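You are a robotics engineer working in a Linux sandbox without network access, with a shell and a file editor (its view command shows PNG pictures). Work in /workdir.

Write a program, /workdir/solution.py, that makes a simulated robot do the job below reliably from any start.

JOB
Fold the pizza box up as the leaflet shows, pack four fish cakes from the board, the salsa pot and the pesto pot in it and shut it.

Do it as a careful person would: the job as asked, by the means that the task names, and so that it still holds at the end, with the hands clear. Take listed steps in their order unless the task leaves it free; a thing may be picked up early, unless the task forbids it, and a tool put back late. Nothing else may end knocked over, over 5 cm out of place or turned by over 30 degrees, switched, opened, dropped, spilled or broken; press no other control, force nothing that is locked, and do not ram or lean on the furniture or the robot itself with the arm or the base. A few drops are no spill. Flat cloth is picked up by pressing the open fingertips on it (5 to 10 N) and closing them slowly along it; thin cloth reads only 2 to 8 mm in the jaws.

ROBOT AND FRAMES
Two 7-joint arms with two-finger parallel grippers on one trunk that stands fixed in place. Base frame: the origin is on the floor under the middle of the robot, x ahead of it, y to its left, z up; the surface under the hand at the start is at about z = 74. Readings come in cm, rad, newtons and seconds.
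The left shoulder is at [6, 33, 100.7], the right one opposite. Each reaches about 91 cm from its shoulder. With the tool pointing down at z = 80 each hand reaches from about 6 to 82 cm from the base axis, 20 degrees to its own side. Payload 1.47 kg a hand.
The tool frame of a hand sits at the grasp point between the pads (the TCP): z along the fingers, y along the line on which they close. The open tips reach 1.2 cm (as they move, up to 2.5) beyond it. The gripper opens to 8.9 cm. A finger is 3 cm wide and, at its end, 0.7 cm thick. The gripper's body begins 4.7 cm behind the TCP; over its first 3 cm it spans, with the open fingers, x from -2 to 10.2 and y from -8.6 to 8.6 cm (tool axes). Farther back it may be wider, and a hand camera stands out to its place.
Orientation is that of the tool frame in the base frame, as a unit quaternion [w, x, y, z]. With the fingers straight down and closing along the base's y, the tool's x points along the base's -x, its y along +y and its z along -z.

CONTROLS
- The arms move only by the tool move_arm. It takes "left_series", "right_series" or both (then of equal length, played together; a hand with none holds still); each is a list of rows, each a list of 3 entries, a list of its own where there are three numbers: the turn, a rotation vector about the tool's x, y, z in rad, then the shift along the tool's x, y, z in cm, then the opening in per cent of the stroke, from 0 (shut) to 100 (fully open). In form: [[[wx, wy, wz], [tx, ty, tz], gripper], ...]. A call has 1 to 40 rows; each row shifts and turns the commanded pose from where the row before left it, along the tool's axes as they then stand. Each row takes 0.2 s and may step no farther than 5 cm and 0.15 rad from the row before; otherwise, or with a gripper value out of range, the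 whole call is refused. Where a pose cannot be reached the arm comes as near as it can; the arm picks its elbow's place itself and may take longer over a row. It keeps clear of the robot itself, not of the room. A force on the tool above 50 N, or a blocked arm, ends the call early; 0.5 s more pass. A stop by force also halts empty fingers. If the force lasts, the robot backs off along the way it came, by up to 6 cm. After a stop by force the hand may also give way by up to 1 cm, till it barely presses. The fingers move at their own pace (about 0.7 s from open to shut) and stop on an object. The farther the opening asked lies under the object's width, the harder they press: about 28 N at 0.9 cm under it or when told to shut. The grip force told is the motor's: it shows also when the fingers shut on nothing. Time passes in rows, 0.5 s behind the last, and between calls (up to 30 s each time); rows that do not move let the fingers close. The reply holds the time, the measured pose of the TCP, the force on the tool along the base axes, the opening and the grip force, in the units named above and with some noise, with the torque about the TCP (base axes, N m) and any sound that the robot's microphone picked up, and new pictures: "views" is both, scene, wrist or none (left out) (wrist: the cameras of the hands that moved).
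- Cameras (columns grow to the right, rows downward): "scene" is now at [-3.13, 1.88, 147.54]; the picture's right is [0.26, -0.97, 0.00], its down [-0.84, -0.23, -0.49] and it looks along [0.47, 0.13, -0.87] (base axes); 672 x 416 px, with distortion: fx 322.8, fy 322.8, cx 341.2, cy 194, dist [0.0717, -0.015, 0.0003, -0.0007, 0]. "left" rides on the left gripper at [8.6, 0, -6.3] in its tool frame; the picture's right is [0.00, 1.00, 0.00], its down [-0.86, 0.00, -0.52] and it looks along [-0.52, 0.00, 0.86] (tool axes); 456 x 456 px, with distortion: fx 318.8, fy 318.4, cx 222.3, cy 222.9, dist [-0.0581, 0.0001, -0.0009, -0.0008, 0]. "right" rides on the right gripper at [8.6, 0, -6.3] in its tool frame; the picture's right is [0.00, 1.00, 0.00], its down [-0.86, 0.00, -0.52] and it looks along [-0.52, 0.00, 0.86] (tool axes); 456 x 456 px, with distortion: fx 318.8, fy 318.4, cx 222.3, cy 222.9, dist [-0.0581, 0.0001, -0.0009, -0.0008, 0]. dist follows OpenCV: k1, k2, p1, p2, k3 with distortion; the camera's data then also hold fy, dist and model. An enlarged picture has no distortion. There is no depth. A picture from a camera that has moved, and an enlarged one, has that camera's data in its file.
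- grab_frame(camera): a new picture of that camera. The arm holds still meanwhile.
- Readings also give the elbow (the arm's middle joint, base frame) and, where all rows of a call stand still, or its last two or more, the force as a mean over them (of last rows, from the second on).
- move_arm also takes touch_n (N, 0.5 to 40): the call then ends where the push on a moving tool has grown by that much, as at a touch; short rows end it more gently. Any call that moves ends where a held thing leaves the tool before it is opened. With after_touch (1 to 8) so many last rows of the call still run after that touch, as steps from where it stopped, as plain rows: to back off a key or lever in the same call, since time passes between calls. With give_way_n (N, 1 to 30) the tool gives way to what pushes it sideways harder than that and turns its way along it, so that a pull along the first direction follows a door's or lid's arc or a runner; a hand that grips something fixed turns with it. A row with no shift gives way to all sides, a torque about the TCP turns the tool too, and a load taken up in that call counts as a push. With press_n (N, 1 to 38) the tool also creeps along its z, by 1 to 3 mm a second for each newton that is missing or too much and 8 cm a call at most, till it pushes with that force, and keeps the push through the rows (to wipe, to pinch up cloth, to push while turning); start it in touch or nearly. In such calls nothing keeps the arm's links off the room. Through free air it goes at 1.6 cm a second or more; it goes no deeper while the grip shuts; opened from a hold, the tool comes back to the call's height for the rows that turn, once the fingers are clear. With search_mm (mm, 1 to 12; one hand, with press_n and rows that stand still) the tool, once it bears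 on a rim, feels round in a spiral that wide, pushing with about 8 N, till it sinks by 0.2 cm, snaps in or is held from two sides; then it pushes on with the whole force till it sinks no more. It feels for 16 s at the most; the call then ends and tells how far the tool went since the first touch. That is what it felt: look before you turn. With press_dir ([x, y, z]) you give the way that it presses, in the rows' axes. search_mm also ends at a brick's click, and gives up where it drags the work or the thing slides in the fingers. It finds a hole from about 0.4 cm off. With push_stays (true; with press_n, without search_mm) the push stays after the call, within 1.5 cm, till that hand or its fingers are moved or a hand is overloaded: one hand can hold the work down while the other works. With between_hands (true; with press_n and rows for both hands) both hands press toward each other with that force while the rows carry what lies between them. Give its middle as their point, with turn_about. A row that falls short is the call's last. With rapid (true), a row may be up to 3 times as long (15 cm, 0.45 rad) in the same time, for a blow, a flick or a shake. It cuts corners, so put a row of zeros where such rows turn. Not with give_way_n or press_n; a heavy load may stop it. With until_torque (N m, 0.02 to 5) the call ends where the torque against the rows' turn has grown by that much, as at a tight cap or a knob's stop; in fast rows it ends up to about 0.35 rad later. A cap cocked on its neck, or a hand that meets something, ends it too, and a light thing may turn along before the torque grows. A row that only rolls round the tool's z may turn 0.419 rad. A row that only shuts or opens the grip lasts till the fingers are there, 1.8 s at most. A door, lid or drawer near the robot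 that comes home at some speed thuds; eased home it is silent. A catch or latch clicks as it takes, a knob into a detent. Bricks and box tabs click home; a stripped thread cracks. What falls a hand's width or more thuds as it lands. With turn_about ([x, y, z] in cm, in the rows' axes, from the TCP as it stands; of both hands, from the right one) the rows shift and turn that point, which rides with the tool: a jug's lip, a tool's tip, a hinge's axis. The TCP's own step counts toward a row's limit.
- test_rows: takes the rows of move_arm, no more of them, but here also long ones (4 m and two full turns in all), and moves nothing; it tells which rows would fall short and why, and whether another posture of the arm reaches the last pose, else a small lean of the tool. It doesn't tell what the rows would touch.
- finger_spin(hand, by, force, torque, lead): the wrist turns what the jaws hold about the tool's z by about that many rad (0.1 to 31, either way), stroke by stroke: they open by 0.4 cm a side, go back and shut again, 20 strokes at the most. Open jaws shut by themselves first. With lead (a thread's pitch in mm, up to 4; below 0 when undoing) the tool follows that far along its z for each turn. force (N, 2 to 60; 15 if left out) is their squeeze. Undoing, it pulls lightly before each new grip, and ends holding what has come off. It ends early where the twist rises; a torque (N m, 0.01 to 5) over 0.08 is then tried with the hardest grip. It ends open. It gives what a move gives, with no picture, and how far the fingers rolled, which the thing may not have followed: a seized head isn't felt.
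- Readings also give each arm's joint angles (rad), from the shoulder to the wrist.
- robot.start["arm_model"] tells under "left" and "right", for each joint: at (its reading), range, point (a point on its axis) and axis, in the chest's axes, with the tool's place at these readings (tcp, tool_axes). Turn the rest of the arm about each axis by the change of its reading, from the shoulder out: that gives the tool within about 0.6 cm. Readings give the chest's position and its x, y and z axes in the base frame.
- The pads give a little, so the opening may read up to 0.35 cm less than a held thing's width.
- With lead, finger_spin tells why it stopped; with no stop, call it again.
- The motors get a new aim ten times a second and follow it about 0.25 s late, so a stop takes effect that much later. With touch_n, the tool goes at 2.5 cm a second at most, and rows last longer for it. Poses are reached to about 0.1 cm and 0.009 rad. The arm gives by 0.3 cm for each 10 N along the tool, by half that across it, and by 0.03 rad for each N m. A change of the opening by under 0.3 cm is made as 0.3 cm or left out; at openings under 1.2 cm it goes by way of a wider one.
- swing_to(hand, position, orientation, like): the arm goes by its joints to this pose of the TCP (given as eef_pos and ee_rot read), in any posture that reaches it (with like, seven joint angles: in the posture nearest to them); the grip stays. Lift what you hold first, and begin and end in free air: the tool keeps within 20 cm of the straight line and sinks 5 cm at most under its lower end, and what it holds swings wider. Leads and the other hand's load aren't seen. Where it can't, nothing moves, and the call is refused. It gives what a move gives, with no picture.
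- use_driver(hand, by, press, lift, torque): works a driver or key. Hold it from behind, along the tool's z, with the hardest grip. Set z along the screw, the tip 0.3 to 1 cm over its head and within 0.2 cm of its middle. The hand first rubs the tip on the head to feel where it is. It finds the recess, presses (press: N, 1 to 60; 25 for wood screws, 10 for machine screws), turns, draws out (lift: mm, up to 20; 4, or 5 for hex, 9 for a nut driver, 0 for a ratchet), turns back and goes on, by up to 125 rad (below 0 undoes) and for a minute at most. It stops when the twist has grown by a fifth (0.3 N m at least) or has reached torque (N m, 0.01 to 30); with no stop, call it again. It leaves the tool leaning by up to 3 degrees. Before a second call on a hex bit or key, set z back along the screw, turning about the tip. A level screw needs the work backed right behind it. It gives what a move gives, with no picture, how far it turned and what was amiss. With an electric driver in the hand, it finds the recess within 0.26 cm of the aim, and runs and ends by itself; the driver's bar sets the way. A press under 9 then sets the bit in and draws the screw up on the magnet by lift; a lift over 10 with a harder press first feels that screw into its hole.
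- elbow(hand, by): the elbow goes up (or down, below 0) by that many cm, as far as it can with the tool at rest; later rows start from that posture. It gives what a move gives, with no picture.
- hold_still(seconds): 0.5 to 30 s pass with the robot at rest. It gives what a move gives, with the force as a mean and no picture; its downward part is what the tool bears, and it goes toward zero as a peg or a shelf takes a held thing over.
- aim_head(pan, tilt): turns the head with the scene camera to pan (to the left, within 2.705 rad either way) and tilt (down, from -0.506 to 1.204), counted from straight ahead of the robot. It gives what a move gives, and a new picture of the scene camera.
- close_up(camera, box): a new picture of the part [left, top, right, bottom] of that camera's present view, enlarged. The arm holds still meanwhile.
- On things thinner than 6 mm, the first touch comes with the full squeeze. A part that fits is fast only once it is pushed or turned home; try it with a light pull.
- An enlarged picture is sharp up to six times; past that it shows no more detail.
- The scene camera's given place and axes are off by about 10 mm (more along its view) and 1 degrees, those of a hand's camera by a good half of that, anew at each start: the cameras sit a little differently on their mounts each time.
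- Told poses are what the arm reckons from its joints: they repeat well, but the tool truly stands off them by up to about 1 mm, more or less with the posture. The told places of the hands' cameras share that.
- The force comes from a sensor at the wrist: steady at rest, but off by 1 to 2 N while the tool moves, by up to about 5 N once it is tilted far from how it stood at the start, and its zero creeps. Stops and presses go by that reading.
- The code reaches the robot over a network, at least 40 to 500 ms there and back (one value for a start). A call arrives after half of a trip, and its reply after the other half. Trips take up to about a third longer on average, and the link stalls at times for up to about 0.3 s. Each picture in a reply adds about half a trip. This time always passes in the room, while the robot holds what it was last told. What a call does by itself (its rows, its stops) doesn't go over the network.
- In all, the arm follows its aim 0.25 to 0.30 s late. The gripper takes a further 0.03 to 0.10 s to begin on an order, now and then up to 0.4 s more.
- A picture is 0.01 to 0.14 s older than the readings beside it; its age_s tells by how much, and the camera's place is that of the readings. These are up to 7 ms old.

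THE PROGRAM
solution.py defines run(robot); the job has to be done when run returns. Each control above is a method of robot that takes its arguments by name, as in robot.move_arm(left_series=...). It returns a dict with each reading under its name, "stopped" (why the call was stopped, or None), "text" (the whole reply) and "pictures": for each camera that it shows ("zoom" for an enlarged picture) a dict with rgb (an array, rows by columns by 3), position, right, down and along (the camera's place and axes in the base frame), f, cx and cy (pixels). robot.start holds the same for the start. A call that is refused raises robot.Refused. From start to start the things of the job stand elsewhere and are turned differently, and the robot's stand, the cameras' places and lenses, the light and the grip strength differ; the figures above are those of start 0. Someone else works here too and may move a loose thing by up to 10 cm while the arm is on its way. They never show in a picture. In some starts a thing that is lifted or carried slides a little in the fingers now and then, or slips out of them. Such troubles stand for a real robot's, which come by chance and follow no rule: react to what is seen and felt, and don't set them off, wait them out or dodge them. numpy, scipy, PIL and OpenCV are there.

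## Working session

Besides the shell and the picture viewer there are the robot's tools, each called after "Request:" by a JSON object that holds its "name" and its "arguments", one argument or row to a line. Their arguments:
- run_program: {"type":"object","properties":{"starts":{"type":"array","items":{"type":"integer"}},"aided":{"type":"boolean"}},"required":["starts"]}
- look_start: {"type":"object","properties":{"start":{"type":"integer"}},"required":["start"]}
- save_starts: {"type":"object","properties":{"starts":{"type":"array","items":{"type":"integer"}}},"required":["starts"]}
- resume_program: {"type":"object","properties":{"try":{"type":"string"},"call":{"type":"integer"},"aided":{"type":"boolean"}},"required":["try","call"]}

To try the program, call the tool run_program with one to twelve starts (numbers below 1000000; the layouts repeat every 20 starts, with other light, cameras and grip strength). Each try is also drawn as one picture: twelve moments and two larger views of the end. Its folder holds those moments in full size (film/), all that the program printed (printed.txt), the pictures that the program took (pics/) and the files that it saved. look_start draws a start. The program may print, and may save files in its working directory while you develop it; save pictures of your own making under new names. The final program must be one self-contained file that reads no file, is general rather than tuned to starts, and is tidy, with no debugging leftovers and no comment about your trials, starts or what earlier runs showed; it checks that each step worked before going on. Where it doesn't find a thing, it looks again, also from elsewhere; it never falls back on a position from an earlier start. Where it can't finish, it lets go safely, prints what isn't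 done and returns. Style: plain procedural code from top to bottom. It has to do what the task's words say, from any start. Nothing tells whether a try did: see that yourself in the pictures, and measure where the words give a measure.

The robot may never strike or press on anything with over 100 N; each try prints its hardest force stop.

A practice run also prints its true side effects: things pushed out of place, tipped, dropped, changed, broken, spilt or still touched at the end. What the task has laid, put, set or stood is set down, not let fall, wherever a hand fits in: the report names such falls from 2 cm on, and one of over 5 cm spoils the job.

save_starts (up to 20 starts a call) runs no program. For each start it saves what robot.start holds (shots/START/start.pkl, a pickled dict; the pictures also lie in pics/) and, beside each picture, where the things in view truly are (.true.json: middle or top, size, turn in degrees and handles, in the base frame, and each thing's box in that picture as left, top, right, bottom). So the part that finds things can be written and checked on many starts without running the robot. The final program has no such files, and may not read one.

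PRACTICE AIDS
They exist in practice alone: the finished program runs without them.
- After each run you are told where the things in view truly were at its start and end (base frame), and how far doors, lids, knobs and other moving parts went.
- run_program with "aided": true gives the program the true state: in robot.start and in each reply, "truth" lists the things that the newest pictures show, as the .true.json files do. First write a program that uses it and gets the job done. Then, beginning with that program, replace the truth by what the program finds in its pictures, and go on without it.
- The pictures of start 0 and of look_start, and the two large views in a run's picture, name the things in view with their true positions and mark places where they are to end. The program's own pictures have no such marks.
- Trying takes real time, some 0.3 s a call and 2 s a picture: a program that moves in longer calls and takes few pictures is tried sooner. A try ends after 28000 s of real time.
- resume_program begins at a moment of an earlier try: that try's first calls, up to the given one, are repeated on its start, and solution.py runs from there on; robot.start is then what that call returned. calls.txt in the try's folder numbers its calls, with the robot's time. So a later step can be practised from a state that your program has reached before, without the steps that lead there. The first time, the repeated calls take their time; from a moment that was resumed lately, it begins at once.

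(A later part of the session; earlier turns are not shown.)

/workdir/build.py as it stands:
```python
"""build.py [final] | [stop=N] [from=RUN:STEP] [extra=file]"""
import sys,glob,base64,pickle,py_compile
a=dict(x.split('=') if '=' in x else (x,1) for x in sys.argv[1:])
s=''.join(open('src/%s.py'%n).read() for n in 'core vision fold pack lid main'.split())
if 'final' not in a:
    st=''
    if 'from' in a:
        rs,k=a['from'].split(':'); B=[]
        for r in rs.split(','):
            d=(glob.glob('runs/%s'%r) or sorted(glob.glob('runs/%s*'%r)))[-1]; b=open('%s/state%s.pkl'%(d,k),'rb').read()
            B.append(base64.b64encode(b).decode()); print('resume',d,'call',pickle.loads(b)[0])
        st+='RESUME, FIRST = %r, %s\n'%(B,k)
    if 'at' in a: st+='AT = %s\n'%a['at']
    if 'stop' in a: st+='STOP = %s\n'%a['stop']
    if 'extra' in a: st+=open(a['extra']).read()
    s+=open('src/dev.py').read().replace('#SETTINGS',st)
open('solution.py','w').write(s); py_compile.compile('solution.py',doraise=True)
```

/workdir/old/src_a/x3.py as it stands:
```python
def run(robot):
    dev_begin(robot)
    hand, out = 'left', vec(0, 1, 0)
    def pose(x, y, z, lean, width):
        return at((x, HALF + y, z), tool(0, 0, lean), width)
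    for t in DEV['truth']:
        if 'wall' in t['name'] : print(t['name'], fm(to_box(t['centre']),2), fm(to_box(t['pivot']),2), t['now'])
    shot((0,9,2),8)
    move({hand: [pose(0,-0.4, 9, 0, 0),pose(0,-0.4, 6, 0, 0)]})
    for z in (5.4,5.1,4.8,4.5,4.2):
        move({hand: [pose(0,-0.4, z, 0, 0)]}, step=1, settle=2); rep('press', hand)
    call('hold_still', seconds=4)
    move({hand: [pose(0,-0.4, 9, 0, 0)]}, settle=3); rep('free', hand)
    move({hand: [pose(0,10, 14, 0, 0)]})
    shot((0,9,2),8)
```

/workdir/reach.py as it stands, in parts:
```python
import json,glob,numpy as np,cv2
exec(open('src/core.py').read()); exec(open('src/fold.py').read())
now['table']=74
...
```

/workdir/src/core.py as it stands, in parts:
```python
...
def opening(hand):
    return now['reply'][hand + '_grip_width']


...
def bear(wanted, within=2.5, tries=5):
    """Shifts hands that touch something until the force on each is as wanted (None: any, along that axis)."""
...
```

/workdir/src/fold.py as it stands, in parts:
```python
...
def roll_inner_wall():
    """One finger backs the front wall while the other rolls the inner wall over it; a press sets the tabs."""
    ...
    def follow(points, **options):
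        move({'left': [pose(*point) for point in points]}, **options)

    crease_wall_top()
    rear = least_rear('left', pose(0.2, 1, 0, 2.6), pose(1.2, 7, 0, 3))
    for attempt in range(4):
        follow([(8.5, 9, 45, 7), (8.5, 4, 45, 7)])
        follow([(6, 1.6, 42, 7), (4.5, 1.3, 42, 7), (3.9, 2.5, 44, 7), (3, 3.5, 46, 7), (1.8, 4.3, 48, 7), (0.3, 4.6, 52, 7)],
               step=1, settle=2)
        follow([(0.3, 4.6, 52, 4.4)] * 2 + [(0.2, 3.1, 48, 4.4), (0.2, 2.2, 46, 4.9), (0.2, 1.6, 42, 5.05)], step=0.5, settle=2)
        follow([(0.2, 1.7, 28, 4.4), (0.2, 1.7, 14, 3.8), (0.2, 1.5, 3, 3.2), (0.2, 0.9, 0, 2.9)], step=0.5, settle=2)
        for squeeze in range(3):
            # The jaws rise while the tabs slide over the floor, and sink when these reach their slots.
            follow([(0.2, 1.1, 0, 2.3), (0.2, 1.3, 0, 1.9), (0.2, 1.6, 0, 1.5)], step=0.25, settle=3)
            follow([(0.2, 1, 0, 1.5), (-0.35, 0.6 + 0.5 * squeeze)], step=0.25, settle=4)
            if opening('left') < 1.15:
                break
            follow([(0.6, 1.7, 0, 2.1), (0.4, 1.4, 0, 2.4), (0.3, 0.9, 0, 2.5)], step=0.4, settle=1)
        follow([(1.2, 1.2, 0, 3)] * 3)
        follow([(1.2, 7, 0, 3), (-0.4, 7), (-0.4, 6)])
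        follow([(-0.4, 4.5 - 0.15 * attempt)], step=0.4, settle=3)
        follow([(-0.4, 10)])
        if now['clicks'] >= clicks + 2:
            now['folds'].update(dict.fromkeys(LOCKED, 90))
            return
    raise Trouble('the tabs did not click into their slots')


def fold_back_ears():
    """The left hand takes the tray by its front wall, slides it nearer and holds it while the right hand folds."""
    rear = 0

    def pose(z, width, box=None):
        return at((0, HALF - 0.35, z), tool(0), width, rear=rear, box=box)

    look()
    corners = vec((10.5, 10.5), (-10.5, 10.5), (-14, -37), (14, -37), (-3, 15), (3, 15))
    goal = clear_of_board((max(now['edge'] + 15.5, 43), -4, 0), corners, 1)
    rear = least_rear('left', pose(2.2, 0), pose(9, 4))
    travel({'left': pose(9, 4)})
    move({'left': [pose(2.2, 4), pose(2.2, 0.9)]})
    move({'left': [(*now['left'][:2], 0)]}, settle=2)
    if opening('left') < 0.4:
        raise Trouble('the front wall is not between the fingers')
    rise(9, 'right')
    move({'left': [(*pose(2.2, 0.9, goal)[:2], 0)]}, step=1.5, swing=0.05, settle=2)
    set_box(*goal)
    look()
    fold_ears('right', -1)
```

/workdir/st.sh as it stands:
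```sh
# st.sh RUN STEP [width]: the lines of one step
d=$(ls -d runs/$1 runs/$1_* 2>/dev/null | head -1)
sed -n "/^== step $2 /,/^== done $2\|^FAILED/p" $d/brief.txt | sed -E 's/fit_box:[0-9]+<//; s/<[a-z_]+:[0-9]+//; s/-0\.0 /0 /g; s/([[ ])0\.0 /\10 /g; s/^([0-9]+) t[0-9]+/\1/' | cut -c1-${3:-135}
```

Request:
{"name": "run_program", "arguments": {
  "starts": [21,23,25,27,29,30],
  "aided": true
}}

```text
start 21: the program ran to its end; ended at 696 s after 356 calls; force stops 0; side effects: none; picture: runs/088_start21/film.png
truly, at the start (base frame, cm): pizza box middle [47.9, -19.7, 74.1], turned -159.0 degrees; fish cake middle [48.1, 16.7, 76.2], turned -106.0 degrees; pizza box inside top [47.9, -19.9, 74.3], turned -159.0 degrees; fish cake middle [36.8, 12.7, 76.2], turned -156.0 degrees; fish cake middle [40.6, 20.4, 76.2], turned -56.0 degrees; fish cake middle [44.3, 9.0, 76.2], turned 154.0 degrees; salsa pot middle [52.1, 24.8, 76.5], turned -26.0 degrees; pesto pot middle [44.5, 28.5, 76.5], turned -6.0 degrees; pizza box front wall middle [43.6, -8.4, 74.1], turned to -0.0 degrees (shut 90.0, open 0.0); pizza box wall top middle [42.7, -5.9, 74.1], turned to -0.0 degrees (shut 90.0, open 0.0); pizza box inner wall middle [41.7, -3.3, 74.1], turned to 0.0 degrees (shut 90.0, open 0.0); pizza box left front ear middle [54.8, -4.0, 74.1], turned to -0.0 degrees (shut 90.0, open 0.0); board middle [44.4, 18.8, 74.6], turned -26.0 degrees; pizza box right front ear middle [32.3, -12.5, 74.1], turned to -0.0 degrees (shut 90.0, open 0.0); pizza box left side middle [59.2, -15.5, 74.1], turned to 0.0 degrees (shut 90.0, open 0.0); pizza box right side middle [36.6, -24.0, 74.1], turned to 0.0 degrees (shut 90.0, open 0.0)
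truly, at the end (base frame, cm): pizza box middle [43.0, -13.1, 74.1], turned 180.0 degrees; pesto pot middle [39.4, -8.1, 75.6], turned -7.0 degrees; pizza box wall top middle [43.1, -3.7, 79.0], turned to 81.4 degrees (shut 90.0, open 0.0); pizza box front wall middle [43.1, -3.4, 76.6], turned to 89.5 degrees (shut 90.0, open 0.0); pizza box inner wall middle [43.1, -4.1, 76.7], turned to 97.6 degrees (shut 90.0, open 0.0); pizza box lid flap middle [43.1, -4.5, 77.0], turned to 87.0 degrees (shut 90.0, open 0.0); pizza box back wall middle [42.9, -22.8, 76.6], turned to 87.4 degrees (shut 90.0, open 0.0); pizza box right front ear middle [36.4, -3.7, 76.5], turned to 89.6 degrees (shut 90.0, open 0.0); board middle [44.4, 18.7, 74.6], turned -26.0 degrees; pizza box left back ear middle [49.9, -22.5, 76.6], turned to 89.5 degrees (shut 90.0, open 0.0); pizza box lid middle [43.0, -13.8, 79.0], turned to 92.6 degrees (shut 90.0, open 0.0); pizza box right lid wing middle [33.9, -13.4, 77.1], turned to 94.2 degrees (shut 90.0, open 0.0); pizza box left lid wing middle [52.2, -13.5, 77.1], turned to 90.2 degrees (shut 90.0, open 0.0); pizza box right side middle [33.4, -13.0, 76.6], turned to 91.1 degrees (shut 90.0, open 0.0); pizza box left side middle [52.7, -13.2, 76.6], turned to 89.2 degrees (shut 90.0, open 0.0); box leaflet middle [79.9, -31.5, 87.3], turned -74.0 degrees
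truly, parts that move: pizza box front wall turns from 90 (shut) to 0 (open) degrees: -0 at the start, -0 to 90.6 on the way, 89.5 at the end; pizza box wall top turns from 90 (shut) to 0 (open) degrees: -0 at the start, -0 to 97.8 on the way, 81.4 at the end; pizza box inner wall turns from 90 (shut) to 0 (open) degrees: 0 at the start, -2.2 to 109.1 on the way, 97.6 at the end; pizza box left front ear turns from 90 (shut) to 0 (open) degrees: -0 at the start, -29.5 to 151.6 on the way, 89.6 at the end; pizza box right front ear turns from 90 (shut) to 0 (open) degrees: -0 at the start, -24.1 to 154.9 on the way, 89.6 at the end; pizza box left side turns from 90 (shut) to 0 (open) degrees: 0 at the start, 0 to 147.1 on the way, 89.2 at the end; pizza box right side turns from 90 (shut) to 0 (open) degrees: 0 at the start, 0 to 144.8 on the way, 91.1 at the end; pizza box right lid wing turns from 90 (shut) to 0 (open) degrees: 0 at the start, 0 to 159.9 on the way, 94.2 at the end
The box is folded, packed and shut.
t695 356 bw=87 fw=90 iw=98 l=93 lbe=90 lf=87 lfe=90 llw=90 ls=89 rbe=90 rfe=90 rlw=95 rs=91 wt=81

start 23: the program ran to its end; ended at 756 s after 354 calls; force stops 0; side effects: none; picture: runs/088_start23/film.png
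truly, at the start (base frame, cm): pizza box middle [39.4, -18.3, 74.1], turned 173.0 degrees; fish cake middle [51.0, 16.2, 76.2], turned -44.0 degrees; pizza box inside top [39.4, -18.5, 74.3], turned 173.0 degrees; fish cake middle [42.9, 25.1, 76.2], turned 6.0 degrees; fish cake middle [51.5, 24.6, 76.2], turned -94.0 degrees; fish cake middle [42.4, 16.7, 76.2], turned 56.0 degrees; salsa pot middle [34.0, 25.7, 76.5], turned 86.0 degrees; pesto pot middle [33.4, 17.3, 76.5], turned 106.0 degrees; pizza box front wall middle [40.9, -6.3, 74.1], turned to -0.0 degrees (shut 90.0, open 0.0); pizza box wall top middle [41.3, -3.6, 74.1], turned to -0.0 degrees (shut 90.0, open 0.0); pizza box inner wall middle [41.6, -0.9, 74.1], turned to 0.0 degrees (shut 90.0, open 0.0); board middle [42.5, 20.9, 74.6], turned 86.0 degrees; pizza box right front ear middle [29.0, -4.6, 74.1], turned to -0.0 degrees (shut 90.0, open 0.0); pizza box left front ear middle [52.9, -7.7, 74.1], turned to -0.0 degrees (shut 90.0, open 0.0); pizza box right side middle [27.4, -16.8, 74.1], turned to 0.0 degrees (shut 90.0, open 0.0); pizza box left side middle [51.4, -19.8, 74.1], turned to 0.0 degrees (shut 90.0, open 0.0)
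truly, at the end (base frame, cm): pizza box middle [42.9, -4.0, 74.1], turned 179.0 degrees; salsa pot middle [39.1, 1.0, 75.6], turned 86.0 degrees; pizza box wall top middle [43.0, 5.3, 79.0], turned to 83.3 degrees (shut 90.0, open 0.0); board middle [42.5, 20.9, 74.6], turned 86.0 degrees; pizza box front wall middle [43.0, 5.7, 76.6], turned to 89.4 degrees (shut 90.0, open 0.0); pizza box inner wall middle [43.0, 4.9, 76.7], turned to 95.8 degrees (shut 90.0, open 0.0); pizza box lid flap middle [43.0, 4.5, 77.0], turned to 87.0 degrees (shut 90.0, open 0.0); pizza box back wall middle [42.8, -13.8, 76.6], turned to 87.4 degrees (shut 90.0, open 0.0); pizza box left front ear middle [49.8, 5.2, 76.6], turned to 89.6 degrees (shut 90.0, open 0.0); pizza box left back ear middle [49.8, -13.4, 76.6], turned to 89.4 degrees (shut 90.0, open 0.0); pizza box lid middle [42.9, -4.7, 78.9], turned to 92.6 degrees (shut 90.0, open 0.0); pizza box right lid wing middle [33.9, -4.3, 77.1], turned to 95.2 degrees (shut 90.0, open 0.0); pizza box left lid wing middle [52.1, -4.5, 77.1], turned to 90.1 degrees (shut 90.0, open 0.0); pizza box right side middle [33.3, -3.9, 76.6], turned to 91.5 degrees (shut 90.0, open 0.0); pizza box left side middle [52.6, -4.1, 76.6], turned to 89.2 degrees (shut 90.0, open 0.0); box leaflet middle [73.3, -26.3, 87.3], turned -108.0 degrees
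truly, parts that move: pizza box front wall turns from 90 (shut) to 0 (open) degrees: -0 at the start, -0 to 90.6 on the way, 89.4 at the end; pizza box wall top turns from 90 (shut) to 0 (open) degrees: -0 at the start, -0 to 97.4 on the way, 83.3 at the end; pizza box inner wall turns from 90 (shut) to 0 (open) degrees: 0 at the start, -1.7 to 108.9 on the way, 95.8 at the end; pizza box right front ear turns from 90 (shut) to 0 (open) degrees: -0 at the start, -27.9 to 151.6 on the way, 89.6 at the end; pizza box left front ear turns from 90 (shut) to 0 (open) degrees: -0 at the start, -44.1 to 152.2 on the way, 89.6 at the end; pizza box right side turns from 90 (shut) to 0 (open) degrees: 0 at the start, 0 to 146.5 on the way, 91.5 at the end; pizza box left side turns from 90 (shut) to 0 (open) degrees: 0 at the start, 0 to 150.7 on the way, 89.2 at the end; pizza box lid flap turns from 90 (shut) to 0 (open) degrees: 0 at the start, 0 to 106.9 on the way, 87 at the end
The box is folded, packed and shut.
t756 354 bw=87 fw=89 iw=96 l=93 lbe=90 lf=87 lfe=90 llw=90 ls=89 rbe=90 rfe=90 rlw=96 rs=92 wt=83

start 25: the program ran to its end; ended at 692 s after 367 calls; force stops 0; side effects: none; picture: runs/088_start25/film.png
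truly, at the start (base frame, cm): pizza box middle [42.5, -14.2, 74.1], turned 156.0 degrees; fish cake middle [48.5, 26.5, 76.2], turned -11.0 degrees; pizza box inside top [42.4, -14.4, 74.3], turned 156.0 degrees; fish cake middle [51.4, 18.4, 76.2], turned -111.0 degrees; fish cake middle [59.3, 21.2, 76.2], turned -161.0 degrees; fish cake middle [56.4, 29.3, 76.2], turned -61.0 degrees; salsa pot middle [53.5, 37.8, 76.5], turned 19.0 degrees; pesto pot middle [45.5, 35.0, 76.5], turned 39.0 degrees; pizza box right side middle [31.5, -9.3, 74.1], turned to 0.0 degrees (shut 90.0, open 0.0); pizza box right front ear middle [36.4, 1.9, 74.1], turned to -0.0 degrees (shut 90.0, open 0.0); pizza box front wall middle [47.4, -3.2, 74.1], turned to -0.0 degrees (shut 90.0, open 0.0); pizza box wall top middle [48.5, -0.7, 74.1], turned to -0.0 degrees (shut 90.0, open 0.0); pizza box inner wall middle [49.6, 1.8, 74.1], turned to 0.0 degrees (shut 90.0, open 0.0); board middle [52.4, 28.1, 74.6], turned 19.0 degrees; pizza box right back ear middle [26.6, -20.3, 74.1], turned to 0.0 degrees (shut 90.0, open 0.0); pizza box back wall middle [37.6, -25.2, 74.1], turned to -0.0 degrees (shut 90.0, open 0.0)
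truly, at the end (base frame, cm): pizza box middle [43.0, -4.0, 74.1], turned 179.0 degrees; salsa pot middle [39.1, 1.3, 75.6], turned 20.0 degrees; pizza box wall top middle [43.1, 5.4, 79.0], turned to 81.5 degrees (shut 90.0, open 0.0); pizza box front wall middle [43.1, 5.7, 76.6], turned to 89.5 degrees (shut 90.0, open 0.0); pizza box inner wall middle [43.1, 5.0, 76.7], turned to 97.6 degrees (shut 90.0, open 0.0); pizza box lid flap middle [43.0, 4.6, 77.0], turned to 86.9 degrees (shut 90.0, open 0.0); pizza box back wall middle [42.9, -13.7, 76.6], turned to 87.4 degrees (shut 90.0, open 0.0); pizza box left front ear middle [49.8, 5.3, 76.6], turned to 89.6 degrees (shut 90.0, open 0.0); pizza box left back ear middle [49.8, -13.4, 76.6], turned to 89.6 degrees (shut 90.0, open 0.0); board middle [52.4, 28.1, 74.6], turned 19.0 degrees; pizza box lid middle [43.0, -4.7, 78.9], turned to 92.7 degrees (shut 90.0, open 0.0); pizza box right lid wing middle [33.9, -4.2, 77.1], turned to 93.9 degrees (shut 90.0, open 0.0); pizza box left lid wing middle [52.2, -4.4, 77.1], turned to 90.0 degrees (shut 90.0, open 0.0); pizza box right side middle [33.4, -3.9, 76.6], turned to 91.5 degrees (shut 90.0, open 0.0); pizza box left side middle [52.6, -4.1, 76.6], turned to 89.2 degrees (shut 90.0, open 0.0); box leaflet middle [78.0, -32.6, 87.3], turned -109.0 degrees
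truly, parts that move: pizza box right side turns from 90 (shut) to 0 (open) degrees: 0 at the start, 0 to 145 on the way, 91.5 at the end; pizza box right front ear turns from 90 (shut) to 0 (open) degrees: -0 at the start, -24.7 to 152.6 on the way, 89.6 at the end; pizza box front wall turns from 90 (shut) to 0 (open) degrees: -0 at the start, -0 to 90.8 on the way, 89.5 at the end; pizza box wall top turns from 90 (shut) to 0 (open) degrees: -0 at the start, -0.2 to 97.8 on the way, 81.5 at the end; pizza box inner wall turns from 90 (shut) to 0 (open) degrees: 0 at the start, 0 to 108.8 on the way, 97.6 at the end; pizza box right back ear turns from 90 (shut) to 0 (open) degrees: 0 at the start, -24.7 to 158.6 on the way, 89.5 at the end; pizza box back wall turns from 90 (shut) to 0 (open) degrees: -0 at the start, -0 to 90.5 on the way, 87.4 at the end; pizza box lid flap turns from 90 (shut) to 0 (open) degrees: 0 at the start, 0 to 107.5 on the way, 86.9 at the end
The box is folded, packed and shut.
t692 367 bw=87 fw=90 iw=98 l=93 lbe=90 lf=87 lfe=90 llw=90 ls=89 rbe=90 rfe=90 rlw=95 rs=92 wt=82

start 27: the program ran to its end; ended at 669 s after 332 calls; force stops 0; side effects: none; picture: runs/088_start27/film.png
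truly, at the start (base frame, cm): pizza box middle [44.4, -9.7, 74.1], turned 164.0 degrees; fish cake middle [71.9, 18.7, 76.2], turned -103.0 degrees; pizza box inside top [44.4, -9.9, 74.3], turned 164.0 degrees; fish cake middle [61.6, 12.4, 76.2], turned 47.0 degrees; fish cake middle [70.0, 10.5, 76.2], turned -53.0 degrees; fish cake middle [63.5, 20.6, 76.2], turned -3.0 degrees; salsa pot middle [54.7, 22.6, 76.5], turned 77.0 degrees; pesto pot middle [52.9, 14.4, 76.5], turned 97.0 degrees; pizza box front wall middle [47.8, 1.9, 74.1], turned to -0.0 degrees (shut 90.0, open 0.0); pizza box left side middle [56.0, -13.1, 74.1], turned to 0.0 degrees (shut 90.0, open 0.0); pizza box right side middle [32.9, -6.3, 74.1], turned to 0.0 degrees (shut 90.0, open 0.0); pizza box wall top middle [48.6, 4.5, 74.1], turned to -0.0 degrees (shut 90.0, open 0.0); pizza box back wall middle [41.0, -21.3, 74.1], turned to -0.0 degrees (shut 90.0, open 0.0); pizza box left front ear middle [59.5, -1.3, 74.1], turned to -0.0 degrees (shut 90.0, open 0.0); pizza box inner wall middle [49.4, 7.1, 74.1], turned to 0.0 degrees (shut 90.0, open 0.0); pizza box right front ear middle [36.3, 5.4, 74.1], turned to -0.0 degrees (shut 90.0, open 0.0)
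truly, at the end (base frame, cm): pizza box middle [45.3, -5.4, 74.1], turned -180.0 degrees; fish cake middle [41.4, -0.3, 75.3], turned -102.0 degrees; pizza box wall top middle [45.2, 4.0, 79.0], turned to 81.8 degrees (shut 90.0, open 0.0); pizza box front wall middle [45.2, 4.3, 76.6], turned to 89.5 degrees (shut 90.0, open 0.0); pizza box inner wall middle [45.2, 3.6, 76.7], turned to 97.2 degrees (shut 90.0, open 0.0); pizza box lid flap middle [45.2, 3.1, 76.9], turned to 86.8 degrees (shut 90.0, open 0.0); pizza box back wall middle [45.4, -15.2, 76.6], turned to 87.4 degrees (shut 90.0, open 0.0); pizza box left back ear middle [52.4, -14.7, 76.6], turned to 89.4 degrees (shut 90.0, open 0.0); board middle [62.4, 16.6, 74.6], turned 77.0 degrees; pizza box lid middle [45.3, -6.1, 78.9], turned to 92.9 degrees (shut 90.0, open 0.0); pizza box right lid wing middle [36.3, -5.9, 77.0], turned to 94.7 degrees (shut 90.0, open 0.0); pizza box left lid wing middle [54.5, -5.7, 77.0], turned to 89.8 degrees (shut 90.0, open 0.0); pizza box right side middle [35.7, -5.5, 76.6], turned to 91.4 degrees (shut 90.0, open 0.0); pizza box left side middle [55.0, -5.3, 76.6], turned to 89.3 degrees (shut 90.0, open 0.0); box leaflet middle [87.1, -24.1, 87.3], turned -96.0 degrees
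truly, parts that move: pizza box front wall turns from 90 (shut) to 0 (open) degrees: -0 at the start, -0 to 90.5 on the way, 89.5 at the end; pizza box left side turns from 90 (shut) to 0 (open) degrees: 0 at the start, 0 to 148.8 on the way, 89.3 at the end; pizza box right side turns from 90 (shut) to 0 (open) degrees: 0 at the start, 0 to 146 on the way, 91.4 at the end; pizza box wall top turns from 90 (shut) to 0 (open) degrees: -0 at the start, -0 to 97.5 on the way, 81.8 at the end; pizza box back wall turns from 90 (shut) to 0 (open) degrees: -0 at the start, -0.1 to 90.5 on the way, 87.4 at the end; pizza box left front ear turns from 90 (shut) to 0 (open) degrees: -0 at the start, -36.3 to 151.8 on the way, 89.6 at the end; pizza box inner wall turns from 90 (shut) to 0 (open) degrees: 0 at the start, -2.1 to 109.2 on the way, 97.2 at the end; pizza box right front ear turns from 90 (shut) to 0 (open) degrees: -0 at the start, -27.6 to 151.9 on the way, 89.6 at the end
The box is folded, packed and shut.
t668 332 bw=87 fw=90 iw=97 l=93 lbe=89 lf=87 lfe=90 llw=90 ls=89 rbe=90 rfe=90 rlw=96 rs=91 wt=82

start 29: the program ran to its end; ended at 730 s after 339 calls; force stops 0; side effects: none; picture: runs/088_start29/film.png
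truly, at the start (base frame, cm): pizza box middle [39.4, -19.6, 74.1], turned -174.0 degrees; fish cake middle [39.4, 16.7, 76.2], turned 81.0 degrees; pizza box inside top [39.4, -19.8, 74.3], turned -174.0 degrees; fish cake middle [40.8, 25.0, 76.2], turned 131.0 degrees; fish cake middle [49.3, 23.6, 76.2], turned -129.0 degrees; fish cake middle [47.9, 15.3, 76.2], turned -179.0 degrees; salsa pot middle [56.8, 13.9, 76.5], turned -99.0 degrees; pesto pot middle [58.1, 22.2, 76.5], turned -79.0 degrees; pizza box left front ear middle [50.0, -6.1, 74.1], turned to -0.0 degrees (shut 90.0, open 0.0); pizza box left side middle [51.4, -18.3, 74.1], turned to 0.0 degrees (shut 90.0, open 0.0); pizza box front wall middle [38.1, -7.6, 74.1], turned to -0.0 degrees (shut 90.0, open 0.0); pizza box wall top middle [37.8, -4.9, 74.1], turned to -0.0 degrees (shut 90.0, open 0.0); board middle [48.8, 19.4, 74.6], turned -99.0 degrees; pizza box inner wall middle [37.5, -2.2, 74.1], turned to 0.0 degrees (shut 90.0, open 0.0); box leaflet middle [74.0, -25.1, 87.3], turned -88.0 degrees; pizza box left back ear middle [52.7, -30.3, 74.1], turned to 0.0 degrees (shut 90.0, open 0.0)
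truly, at the end (base frame, cm): pizza box middle [43.0, -4.8, 74.1], turned 179.0 degrees; fish cake middle [39.1, 0.1, 75.3], turned 132.0 degrees; pizza box wall top middle [43.1, 4.5, 79.0], turned to 82.8 degrees (shut 90.0, open 0.0); board middle [48.7, 19.4, 74.6], turned -99.0 degrees; pizza box front wall middle [43.1, 4.9, 76.6], turned to 89.4 degrees (shut 90.0, open 0.0); pizza box inner wall middle [43.1, 4.1, 76.7], turned to 96.3 degrees (shut 90.0, open 0.0); pizza box lid flap middle [43.1, 3.7, 76.9], turned to 86.8 degrees (shut 90.0, open 0.0); pizza box back wall middle [42.9, -14.6, 76.6], turned to 87.4 degrees (shut 90.0, open 0.0); pizza box left back ear middle [49.9, -14.2, 76.6], turned to 89.4 degrees (shut 90.0, open 0.0); pizza box lid middle [43.0, -5.5, 78.9], turned to 92.8 degrees (shut 90.0, open 0.0); pizza box right lid wing middle [34.0, -5.1, 77.0], turned to 95.7 degrees (shut 90.0, open 0.0); pizza box left lid wing middle [52.2, -5.3, 77.0], turned to 90.2 degrees (shut 90.0, open 0.0); pizza box right side middle [33.4, -4.7, 76.6], turned to 91.5 degrees (shut 90.0, open 0.0); pizza box left side middle [52.7, -4.9, 76.6], turned to 89.5 degrees (shut 90.0, open 0.0); box leaflet middle [74.0, -25.1, 87.3], turned -88.0 degrees
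truly, parts that move: pizza box left front ear turns from 90 (shut) to 0 (open) degrees: -0 at the start, -37.3 to 151.6 on the way, 89.6 at the end; pizza box left side turns from 90 (shut) to 0 (open) degrees: 0 at the start, 0 to 149 on the way, 89.5 at the end; pizza box front wall turns from 90 (shut) to 0 (open) degrees: -0 at the start, -0 to 90.6 on the way, 89.4 at the end; pizza box wall top turns from 90 (shut) to 0 (open) degrees: -0 at the start, -0 to 98.1 on the way, 82.8 at the end; pizza box inner wall turns from 90 (shut) to 0 (open) degrees: 0 at the start, -1.4 to 108.8 on the way, 96.3 at the end; pizza box left back ear turns from 90 (shut) to 0 (open) degrees: 0 at the start, -37.3 to 153.5 on the way, 89.4 at the end; pizza box lid flap turns from 90 (shut) to 0 (open) degrees: 0 at the start, 0 to 107.2 on the way, 86.8 at the end; pizza box right lid wing turns from 90 (shut) to 0 (open) degrees: 0 at the start, 0 to 162 on the way, 95.7 at the end
The box is folded, packed and shut.
t730 339 bw=87 fw=89 iw=96 l=93 lbe=89 lf=87 lfe=90 llw=90 ls=90 rbe=90 rfe=90 rlw=96 rs=92 wt=83

start 30: the program ran to its end; ended at 696 s after 365 calls; force stops 0; side effects: none; picture: runs/088_start30/film.png
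truly, at the start (base frame, cm): pizza box middle [38.4, -14.8, 74.1], turned 173.0 degrees; fish cake middle [40.4, 28.4, 76.2], turned 100.0 degrees; pizza box inside top [38.3, -15.0, 74.3], turned 173.0 degrees; fish cake middle [35.0, 22.0, 76.2], turned 50.0 degrees; fish cake middle [47.0, 22.9, 76.2], turned -160.0 degrees; fish cake middle [41.6, 16.5, 76.2], turned 150.0 degrees; salsa pot middle [48.5, 10.7, 76.5], turned -130.0 degrees; pesto pot middle [53.9, 17.2, 76.5], turned -110.0 degrees; pizza box left front ear middle [51.8, -4.1, 74.1], turned to -0.0 degrees (shut 90.0, open 0.0); pizza box front wall middle [39.8, -2.9, 74.1], turned to -0.0 degrees (shut 90.0, open 0.0); pizza box wall top middle [40.1, -0.1, 74.1], turned to -0.0 degrees (shut 90.0, open 0.0); pizza box left side middle [50.3, -16.3, 74.1], turned to 0.0 degrees (shut 90.0, open 0.0); board middle [44.5, 19.6, 74.6], turned -130.0 degrees; pizza box inner wall middle [40.4, 2.5, 74.1], turned to 0.0 degrees (shut 90.0, open 0.0); pizza box right front ear middle [27.8, -1.3, 74.1], turned to -0.0 degrees (shut 90.0, open 0.0); pizza box right side middle [26.4, -13.4, 74.1], turned to 0.0 degrees (shut 90.0, open 0.0)
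truly, at the end (base frame, cm): pizza box middle [42.9, -10.2, 74.1], turned 179.0 degrees; fish cake middle [39.4, -5.2, 75.3], turned 99.0 degrees; pizza box wall top middle [43.0, -0.9, 79.0], turned to 81.3 degrees (shut 90.0, open 0.0); pizza box front wall middle [43.0, -0.6, 76.6], turned to 89.5 degrees (shut 90.0, open 0.0); pizza box inner wall middle [43.0, -1.3, 76.7], turned to 97.7 degrees (shut 90.0, open 0.0); pizza box lid flap middle [43.0, -1.7, 77.0], turned to 86.9 degrees (shut 90.0, open 0.0); board middle [44.5, 19.6, 74.6], turned -130.0 degrees; pizza box back wall middle [42.8, -20.0, 76.6], turned to 87.4 degrees (shut 90.0, open 0.0); pizza box left back ear middle [49.8, -19.7, 76.6], turned to 89.5 degrees (shut 90.0, open 0.0); pizza box lid middle [42.9, -11.0, 78.9], turned to 92.7 degrees (shut 90.0, open 0.0); pizza box right lid wing middle [33.8, -10.5, 77.1], turned to 94.7 degrees (shut 90.0, open 0.0); pizza box left lid wing middle [52.1, -10.7, 77.1], turned to 90.2 degrees (shut 90.0, open 0.0); pizza box right side middle [33.3, -10.1, 76.6], turned to 91.0 degrees (shut 90.0, open 0.0); pizza box left side middle [52.6, -10.4, 76.6], turned to 89.2 degrees (shut 90.0, open 0.0); box leaflet middle [82.5, -33.5, 87.3], turned -80.0 degrees
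truly, parts that move: pizza box left front ear turns from 90 (shut) to 0 (open) degrees: -0 at the start, -27.9 to 151.2 on the way, 89.6 at the end; pizza box front wall turns from 90 (shut) to 0 (open) degrees: -0 at the start, -0 to 90.6 on the way, 89.5 at the end; pizza box wall top turns from 90 (shut) to 0 (open) degrees: -0 at the start, -0 to 97.8 on the way, 81.3 at the end; pizza box left side turns from 90 (shut) to 0 (open) degrees: 0 at the start, 0 to 146.6 on the way, 89.2 at the end; pizza box inner wall turns from 90 (shut) to 0 (open) degrees: 0 at the start, -1.9 to 109 on the way, 97.7 at the end; pizza box right front ear turns from 90 (shut) to 0 (open) degrees: -0 at the start, -27.9 to 151.9 on the way, 89.6 at the end; pizza box right side turns from 90 (shut) to 0 (open) degrees: 0 at the start, 0 to 146.5 on the way, 91 at the end; pizza box lid flap turns from 90 (shut) to 0 (open) degrees: 0 at the start, 0 to 103.9 on the way, 86.9 at the end
The box is folded, packed and shut.
t696 365 bw=87 fw=90 iw=98 l=93 lbe=90 lf=87 lfe=90 llw=90 ls=89 rbe=90 rfe=90 rlw=96 rs=91 wt=81
```

View /workdir/runs/088_start23/film.png

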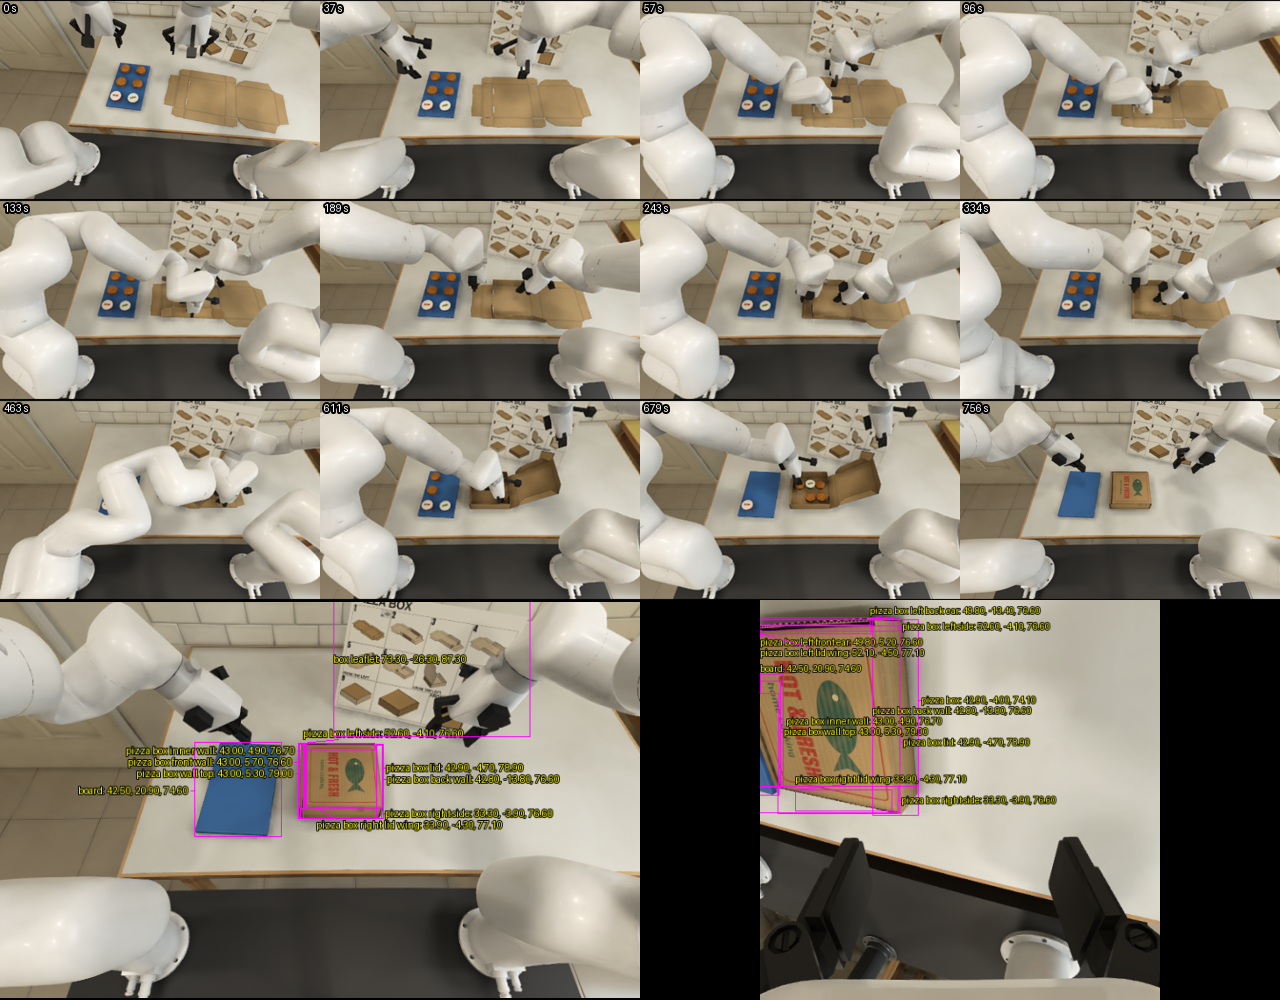

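```bash
cd /workdir && cat att.py && python3 att.py 088 && cat > sum.py <<'E'
import sys,glob,re,collections
for d in sorted(glob.glob('runs/%s_*'%sys.argv[1])):
    L=open(d+'/brief.txt').read().split('\n'); st=[int(l.split()[-1]) for l in L if l.startswith('== step')]
    last=max(int(l.split()[0]) for l in L if re.match(r'\d+ t',l))
    ev=collections.Counter(re.sub(r':\d+','',l.split()[2].split('<')[0])+':'+('left' if 'left the tool' in l else 'click' if 'click' in l else l[20:][-60:]) for l in L if l.startswith('  ! ') and 'hands' not in l)
    sh=[float(re.search(r'share ([\d.]+)',l).group(1)) for l in L if l.startswith('   fit')]
    print(d[5:],'calls',[b-a for a,b in zip(st,st[1:]+[last])],'minshare',sorted(sh)[:3],dict(ev))
E
python3 sum.py 088
```

```text
import sys,glob,re
for d in sum([sorted(glob.glob('runs/%s*'%a)) for a in sys.argv[1:]],[]):
    src=open(d+'/solution.py').read().split('\n')
    ln=lambda t:[i+1 for i,l in enumerate(src) if t in l][0]
    a,b,c=ln('(4, 2, 0.7, 0.2, -0.1)'),ln('travel({hand: pose(wide + 1, 8)})'),ln('(0.5, 0.9, 1.2, stroke)')
    out=[]
    for l in open(d+'/brief.txt'):
        m=re.match(r'\d+ t\d+ fold_panel:(\d+)',l)
        if m and int(m.group(1))==b: out.append(0)
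        if m and int(m.group(1))==a: out[-1]+=1
    print(d[5:],out)
088_start21 [2, 1, 1, 1, 2, 1]
088_start23 [2, 1, 2, 1, 1, 1]
088_start25 [2, 2, 2, 2, 2, 1]
088_start27 [2, 1, 1, 1, 2, 1]
088_start29 [2, 1, 2, 1, 2, 1]
088_start30 [2, 2, 2, 2, 2, 1]
088_start21 calls [32, 48, 22, 17, 34, 25, 20, 66, 71, 20] minshare [0.82, 0.83, 0.88] {'roll_inner_wall:left': 3, 'roll_inner_wall:click': 1, 'tighten:left': 2, 'pack_item:left': 2, 'fold_lid_over:left': 1}
088_start23 calls [23, 49, 22, 22, 42, 26, 21, 62, 66, 20] minshare [0.7, 0.76, 0.76] {'roll_inner_wall:left': 2, 'roll_inner_wall:click': 1, 'pack_item:left': 1, 'fold_lid_over:left': 1}
088_start25 calls [34, 55, 22, 22, 23, 25, 20, 72, 73, 20] minshare [0.72, 0.76, 0.78] {'roll_inner_wall:left': 1, 'roll_inner_wall:click': 1, 'pack_item:left': 2, 'fold_lid_over:left': 1}
088_start27 calls [23, 50, 22, 17, 17, 25, 20, 67, 70, 20] minshare [0.73, 0.75, 0.81] {'roll_inner_wall:left': 1, 'roll_inner_wall:click': 1, 'pack_item:left': 1, 'fold_lid_over:left': 1}
088_start29 calls [23, 51, 22, 24, 15, 25, 20, 68, 70, 20] minshare [0.72, 0.77, 0.81] {'roll_inner_wall:click': 1, 'tighten:left': 2, 'fold_lid_over:left': 1}
088_start30 calls [23, 57, 24, 23, 27, 25, 21, 75, 69, 20] minshare [0.79, 0.8, 0.82] {'roll_inner_wall:left': 1, 'roll_inner_wall:click': 1, 'fold_lid_over:left': 1}
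```

```bash
cd /workdir && sh st.sh 088_start23 4 150 | grep -v "^  !\| R\[" | sed -E 's/roll_inner_wall://; s/ (lfe|rfe|ls|rs)=[0-9]+//g' | cut -c1-110; sh st.sh 088_start21 4 150 | grep -v "^  !\| R\[" | sed -E 's/roll_inner_wall://; s/ (lfe|rfe|ls|rs)=[0-9]+//g' | cut -c1-110; grep -n "def roll_inner_wall" solution.py
```

```text
== step 4 roll_inner_wall call 116
   fit 117 look:568 [37.3 -14.8 -2.4] share 0.85/134 box[0.12 -0.08 -0.57] fs=87(18/18) ffe=83(0/0) fbe=-14(0/
118 crease_wall_top:895 L[0 9.9 5.0] F[-0.5 3.1 2.2] w0.3 g17.7 fw=86 iw=-2 wt=4
119 crease_wall_top:896 L[0 14.4 0.5] F[-2.2 6.4 8.6] w0.4 g18.4 fw=3 iw=9 wt=93
121 crease_wall_top:898 L[0 14.7 9.2] F[-0.2 -0.5 0.0] w6.9 g0.2 fw=17 iw=1 wt=53
122 914 L[-0.1 15.7 6.3] F[-0.3 -1.0 -0.2] w6.9 g0.0 
123 915 L[0 7.9 7.3] F[-1.0 2.4 0.6] w7.0 g1.6 fw=84
124 917 L[0 8.0 3.3] F[-0.6 -0.3 2.6] w4.9 g1.5 fw=88 iw=7 wt=86
125 918 L[0 8.3 1.2] F[0.1 0 1.2] w3.0 g2.6 fw=90 iw=53 wt=97
127 918 L[0 8.3 1.2] F[-0.3 0 4.6] w3.0 g1.9 
128 921 L[-0.1 9.0 1.3] F[3.0 -6.3 -9.0] w1.9 g8.2 iw=85 wt=81
129 922 L[-0.1 9.1 1.2] F[-6.3 2.0 13.4] w1.6 g18.2 iw=95 wt=75
130 925 L[0 8.7 0.9] F[0.1 -1.4 1.6] w2.6 g0.4 iw=80 wt=80
131 921 L[0 9.0 1.4] F[-0.6 -2.9 -6.2] w1.7 g4.8 iw=89
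132 922 L[0 9.1 1.4] F[-4.4 -1.3 4.1] w1.6 g15.3 iw=94 wt=76
133 925 L[0 8.7 0.9] F[0.4 -1.5 1.6] w2.6 g0.8 iw=80 wt=80
134 921 L[0 9.1 1.5] F[-0.8 -2.7 -6.2] w1.7 g5.3 iw=91 wt=78
135 922 L[0 9.2 1.4] F[-1.3 -4.0 -5.4] w1.4 g13.2 iw=100 wt=72
136 925 L[0 8.7 0.9] F[0.2 -1.2 0.9] w2.6 g0.7 iw=82 wt=77
137 926 L[0 9.3 1.2] F[-0.4 -3.0 -0.9] w3.1 g1.5 iw=86
138 927 L[0 9.4 6.1] F[-0.4 -0.2 0.1] w0.0 g17.1 fw=51 iw=56 wt=57
139 928 L[0 9.0 5.1] F[-2.3 -0.9 9.0] w0.0 g17.0 iw=62 wt=59
140 929 L[0 9.3 10.0] F[-0.4 0 -0.2] w0.0 g17.6 iw=56 wt=57
141 914 L[0 15.7 6.5] F[-0.6 -0.8 -0.6] w7.0 g0.0 
142 915 L[0.1 8.0 7.4] F[-0.5 1.4 -0.8] w7.0 g1.6 fw=85
143 917 L[0.1 8.3 3.3] F[-0.8 3.6 1.5] w5.0 g1.5 fw=75
144 918 L[0 8.5 1.0] F[-0.3 0.6 2.2] w2.9 g0.7 fw=88 iw=77 wt=79
146 918 L[0 8.4 1.0] F[-1.6 1.6 2.8] w2.9 g1.8
147 921 L[0 9.0 1.5] F[-1.6 -0.8 -5.1] w1.7 g3.6 iw=90
148 922 L[0.1 9.1 1.4] F[-8.1 4.0 15.3] w1.5 g15.9 iw=99 wt=73
149 925 L[0 8.7 1.0] F[0.1 -1.7 1.1] w2.5 g0.3 iw=83 wt=78
150 921 L[0 9.0 1.5] F[-1.1 -2.1 -4.7] w1.7 g4.1 iw=92
151 922 L[0 9.1 1.4] F[-3.7 -0.5 4.9] w1.4 g13.9 iw=99 wt=73
152 925 L[0 8.7 0.9] F[0.4 -0.8 1.6] w2.5 g0.8 iw=84 wt=77
153 921 L[-0.1 9.0 1.4] F[-0.9 -2.9 -5.3] w1.7 g4.6 iw=90
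154 922 L[-0.1 9.4 1.5] F[-1.5 -3.4 -4.4] w0.9 g16.8 fw=90 iw=109 wt=71
155 926 L[0.1 9.3 1.2] F[-0.6 -0.5 -0.1] w3.0 g0.1 iw=102 wt=77
156 927 L[0 9.3 6.0] F[-0.3 -0.5 0.2] w0.0 g17.0 
157 928 L[0.1 9.2 5.1] F[-4.8 4.7 14.8] w0.0 g14.5 iw=96 wt=83
158 929 L[0 9.3 10.0] F[-0.2 -0.3 0.2] w0.0 g17.5 
== done 4 t334 [37.3 -14.8 -2.4] box[0.11 0.02 0.43] fw=89 iw=96 lbe=-19 rbe=-12 wt=83
== step 4 roll_inner_wall call 119
   fit 120 look:568 [37.8 -20.5 1.2] share 0.93/149 box[0.15 -0.00 -0.25] fs=86(17/17) ffe=83(0/0) fbe=-14(0/0
121 crease_wall_top:895 L[0.1 9.9 5.1] F[-1.3 3.3 2.4] w0.3 g25.1 fw=87 iw=-2 wt=4
122 crease_wall_top:896 L[0.1 14.5 0.5] F[-2.7 7.0 6.4] w0.3 g25.1 fw=2 iw=6 wt=96
124 crease_wall_top:898 L[0.1 14.7 9.2] F[-0.4 -0.1 0.0] w7.1 g0.1 fw=17 iw=2 wt=55
125 914 L[0.1 15.7 6.4] F[-0.2 -0.6 0.3] w7.1 g0.2 
126 915 L[0.2 8.0 7.4] F[-1.5 2.6 0.8] w7.1 g1.9 fw=84
127 917 L[0.1 8.0 3.4] F[-0.7 0.2 2.9] w5.0 g1.2 fw=89 iw=7 wt=84
128 918 L[0.4 8.4 1.4] F[0.4 -0.5 -0.6] w2.9 g3.1 iw=52 wt=98
130 918 L[0.4 8.4 1.3] F[3.5 4.2 6.5] w3.0 g4.2 
131 921 L[0.1 9.0 1.3] F[3.8 -1.4 -6.5] w2.1 g16.0 iw=74 wt=89
132 922 L[0.1 9.1 1.3] F[-2.3 5.9 13.8] w2.0 g23.2 iw=82 wt=83
133 925 L[0 8.8 1.1] F[-0.6 4.0 5.2] w2.4 g3.2 iw=70 wt=89
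134 921 L[0 9.1 1.3] F[1.7 0.3 -8.7] w1.9 g13.0 iw=86 wt=81
135 922 L[0 9.5 1.1] F[-1.7 6.1 -0.6] w1.1 g16.5 iw=108 wt=70
136 926 L[-0.2 9.3 1.1] F[-0.4 0.1 -0.1] w3.0 g0.1 
137 927 L[-0.2 9.2 5.9] F[0.2 0.1 -0.1] w0.0 g22.7 
138 928 L[-0.2 9.1 5.2] F[-4.5 5.7 14.4] w0.0 g22.4 
139 929 L[-0.1 9.1 9.9] F[0.2 0.2 -0.1] w0.0 g22.9 
140 914 L[-0.1 15.6 6.4] F[-0.1 -0.4 0.2] w7.0 g0.2 
141 915 L[-0.1 7.8 7.4] F[0.2 0.3 0.4] w7.0 g0.9 
142 917 L[-0.1 8.2 3.3] F[0.2 5.0 3.3] w4.9 g1.4 fw=86 iw=64 wt=57
143 918 L[-0.1 8.5 1.1] F[-0.8 5.5 5.6] w2.8 g1.6 fw=88 iw=84 wt=72
145 918 L[0 8.5 1.0] F[-1.3 1.4 2.4] w2.8 g1.2 
146 921 L[0.1 9.1 1.6] F[-1.4 1.3 -3.8] w1.5 g2.4 iw=96 wt=75
148 921 L[0.1 9.1 1.6] F[2.4 -0.8 0.0] w1.5 g1.3 
149 922 L[0 9.3 1.3] F[-2.5 5.6 15.9] w0.9 g17.8 fw=90 iw=108 wt=72
150 926 L[-0.1 9.4 1.1] F[-0.1 0 0.1] w3.0 g0.0 iw=104 wt=75
151 927 L[0 9.3 5.9] F[-0.1 -0.2 0.2] w0.0 g22.4 
152 928 L[0 9.2 5.1] F[-3.6 4.3 14.1] w0.0 g21.2 iw=98 wt=81
153 929 L[-0.1 9.3 9.9] F[0 0.3 -0.3] w0.0 g22.6 
== done 4 t293 [37.8 -20.5 1.2] box[0.05 0.00 -0.25] fw=90 iw=98 lbe=-12 rbe=-9 wt=81
901:def roll_inner_wall():
```

```bash
cd /workdir && python3 - <<'E'
s=open('src/fold.py').read()
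a=s.index("def roll_inner_wall():"); b=s.index("def fold_back_ears():")
f=s[a:b]
old=f[f.index("        for squeeze in range(3):"):f.index("        follow([(1.2, 1.2, 0, 3)] * 3)")]
new='''        for squeeze in range(3):
            # The jaws pull up and outward while the tabs slide over the floor, and sink when these reach their slots.
            follow([(0.2, 1.1, 0, 2.3), (0.3, 1.3, 0, 1.9), (0.4, 1.6, 0, 1.5)], step=0.25, settle=1)
            follow([(-0.1, 1.8)], step=0.25, settle=4)
            if opening('left') > 1:
                bear({'left': (0, -8, -7)}, tries=2)
            follow([(-0.35, 1.5), (-0.35, 0.8)], step=0.25, settle=3)
            if opening('left') < 1.03:
                break
            follow([(0.6, 1.7, 0, 2.1), (0.4, 1.4, 0, 2.4), (0.3, 0.9, 0, 2.5)], step=0.4, settle=1)
'''
open('x3.py','w').write(f.replace(old,new)+"STEPS[4] = ('roll', roll_inner_wall)\n")
E
python3 build.py from=088_start23,088_start21,088_start30,088_start25:4 stop=4 extra=x3.py
cat > s4.sh <<'E'
for r in "$@"; do sh st.sh $r 4 170 | grep -v "^  !.*left the\| R\[\|fit\|crease_wall" | sed -E 's/roll_inner_wall://; s/ (lfe|rfe|ls|rs|lbe|rbe)=-?[0-9]+//g' | cut -c1-110 | sed -n '5,24p'; echo; done
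E
```

```text
resume runs/088_start23 call 116
resume runs/088_start21 call 119
resume runs/088_start30 call 127
resume runs/088_start25 call 133
```

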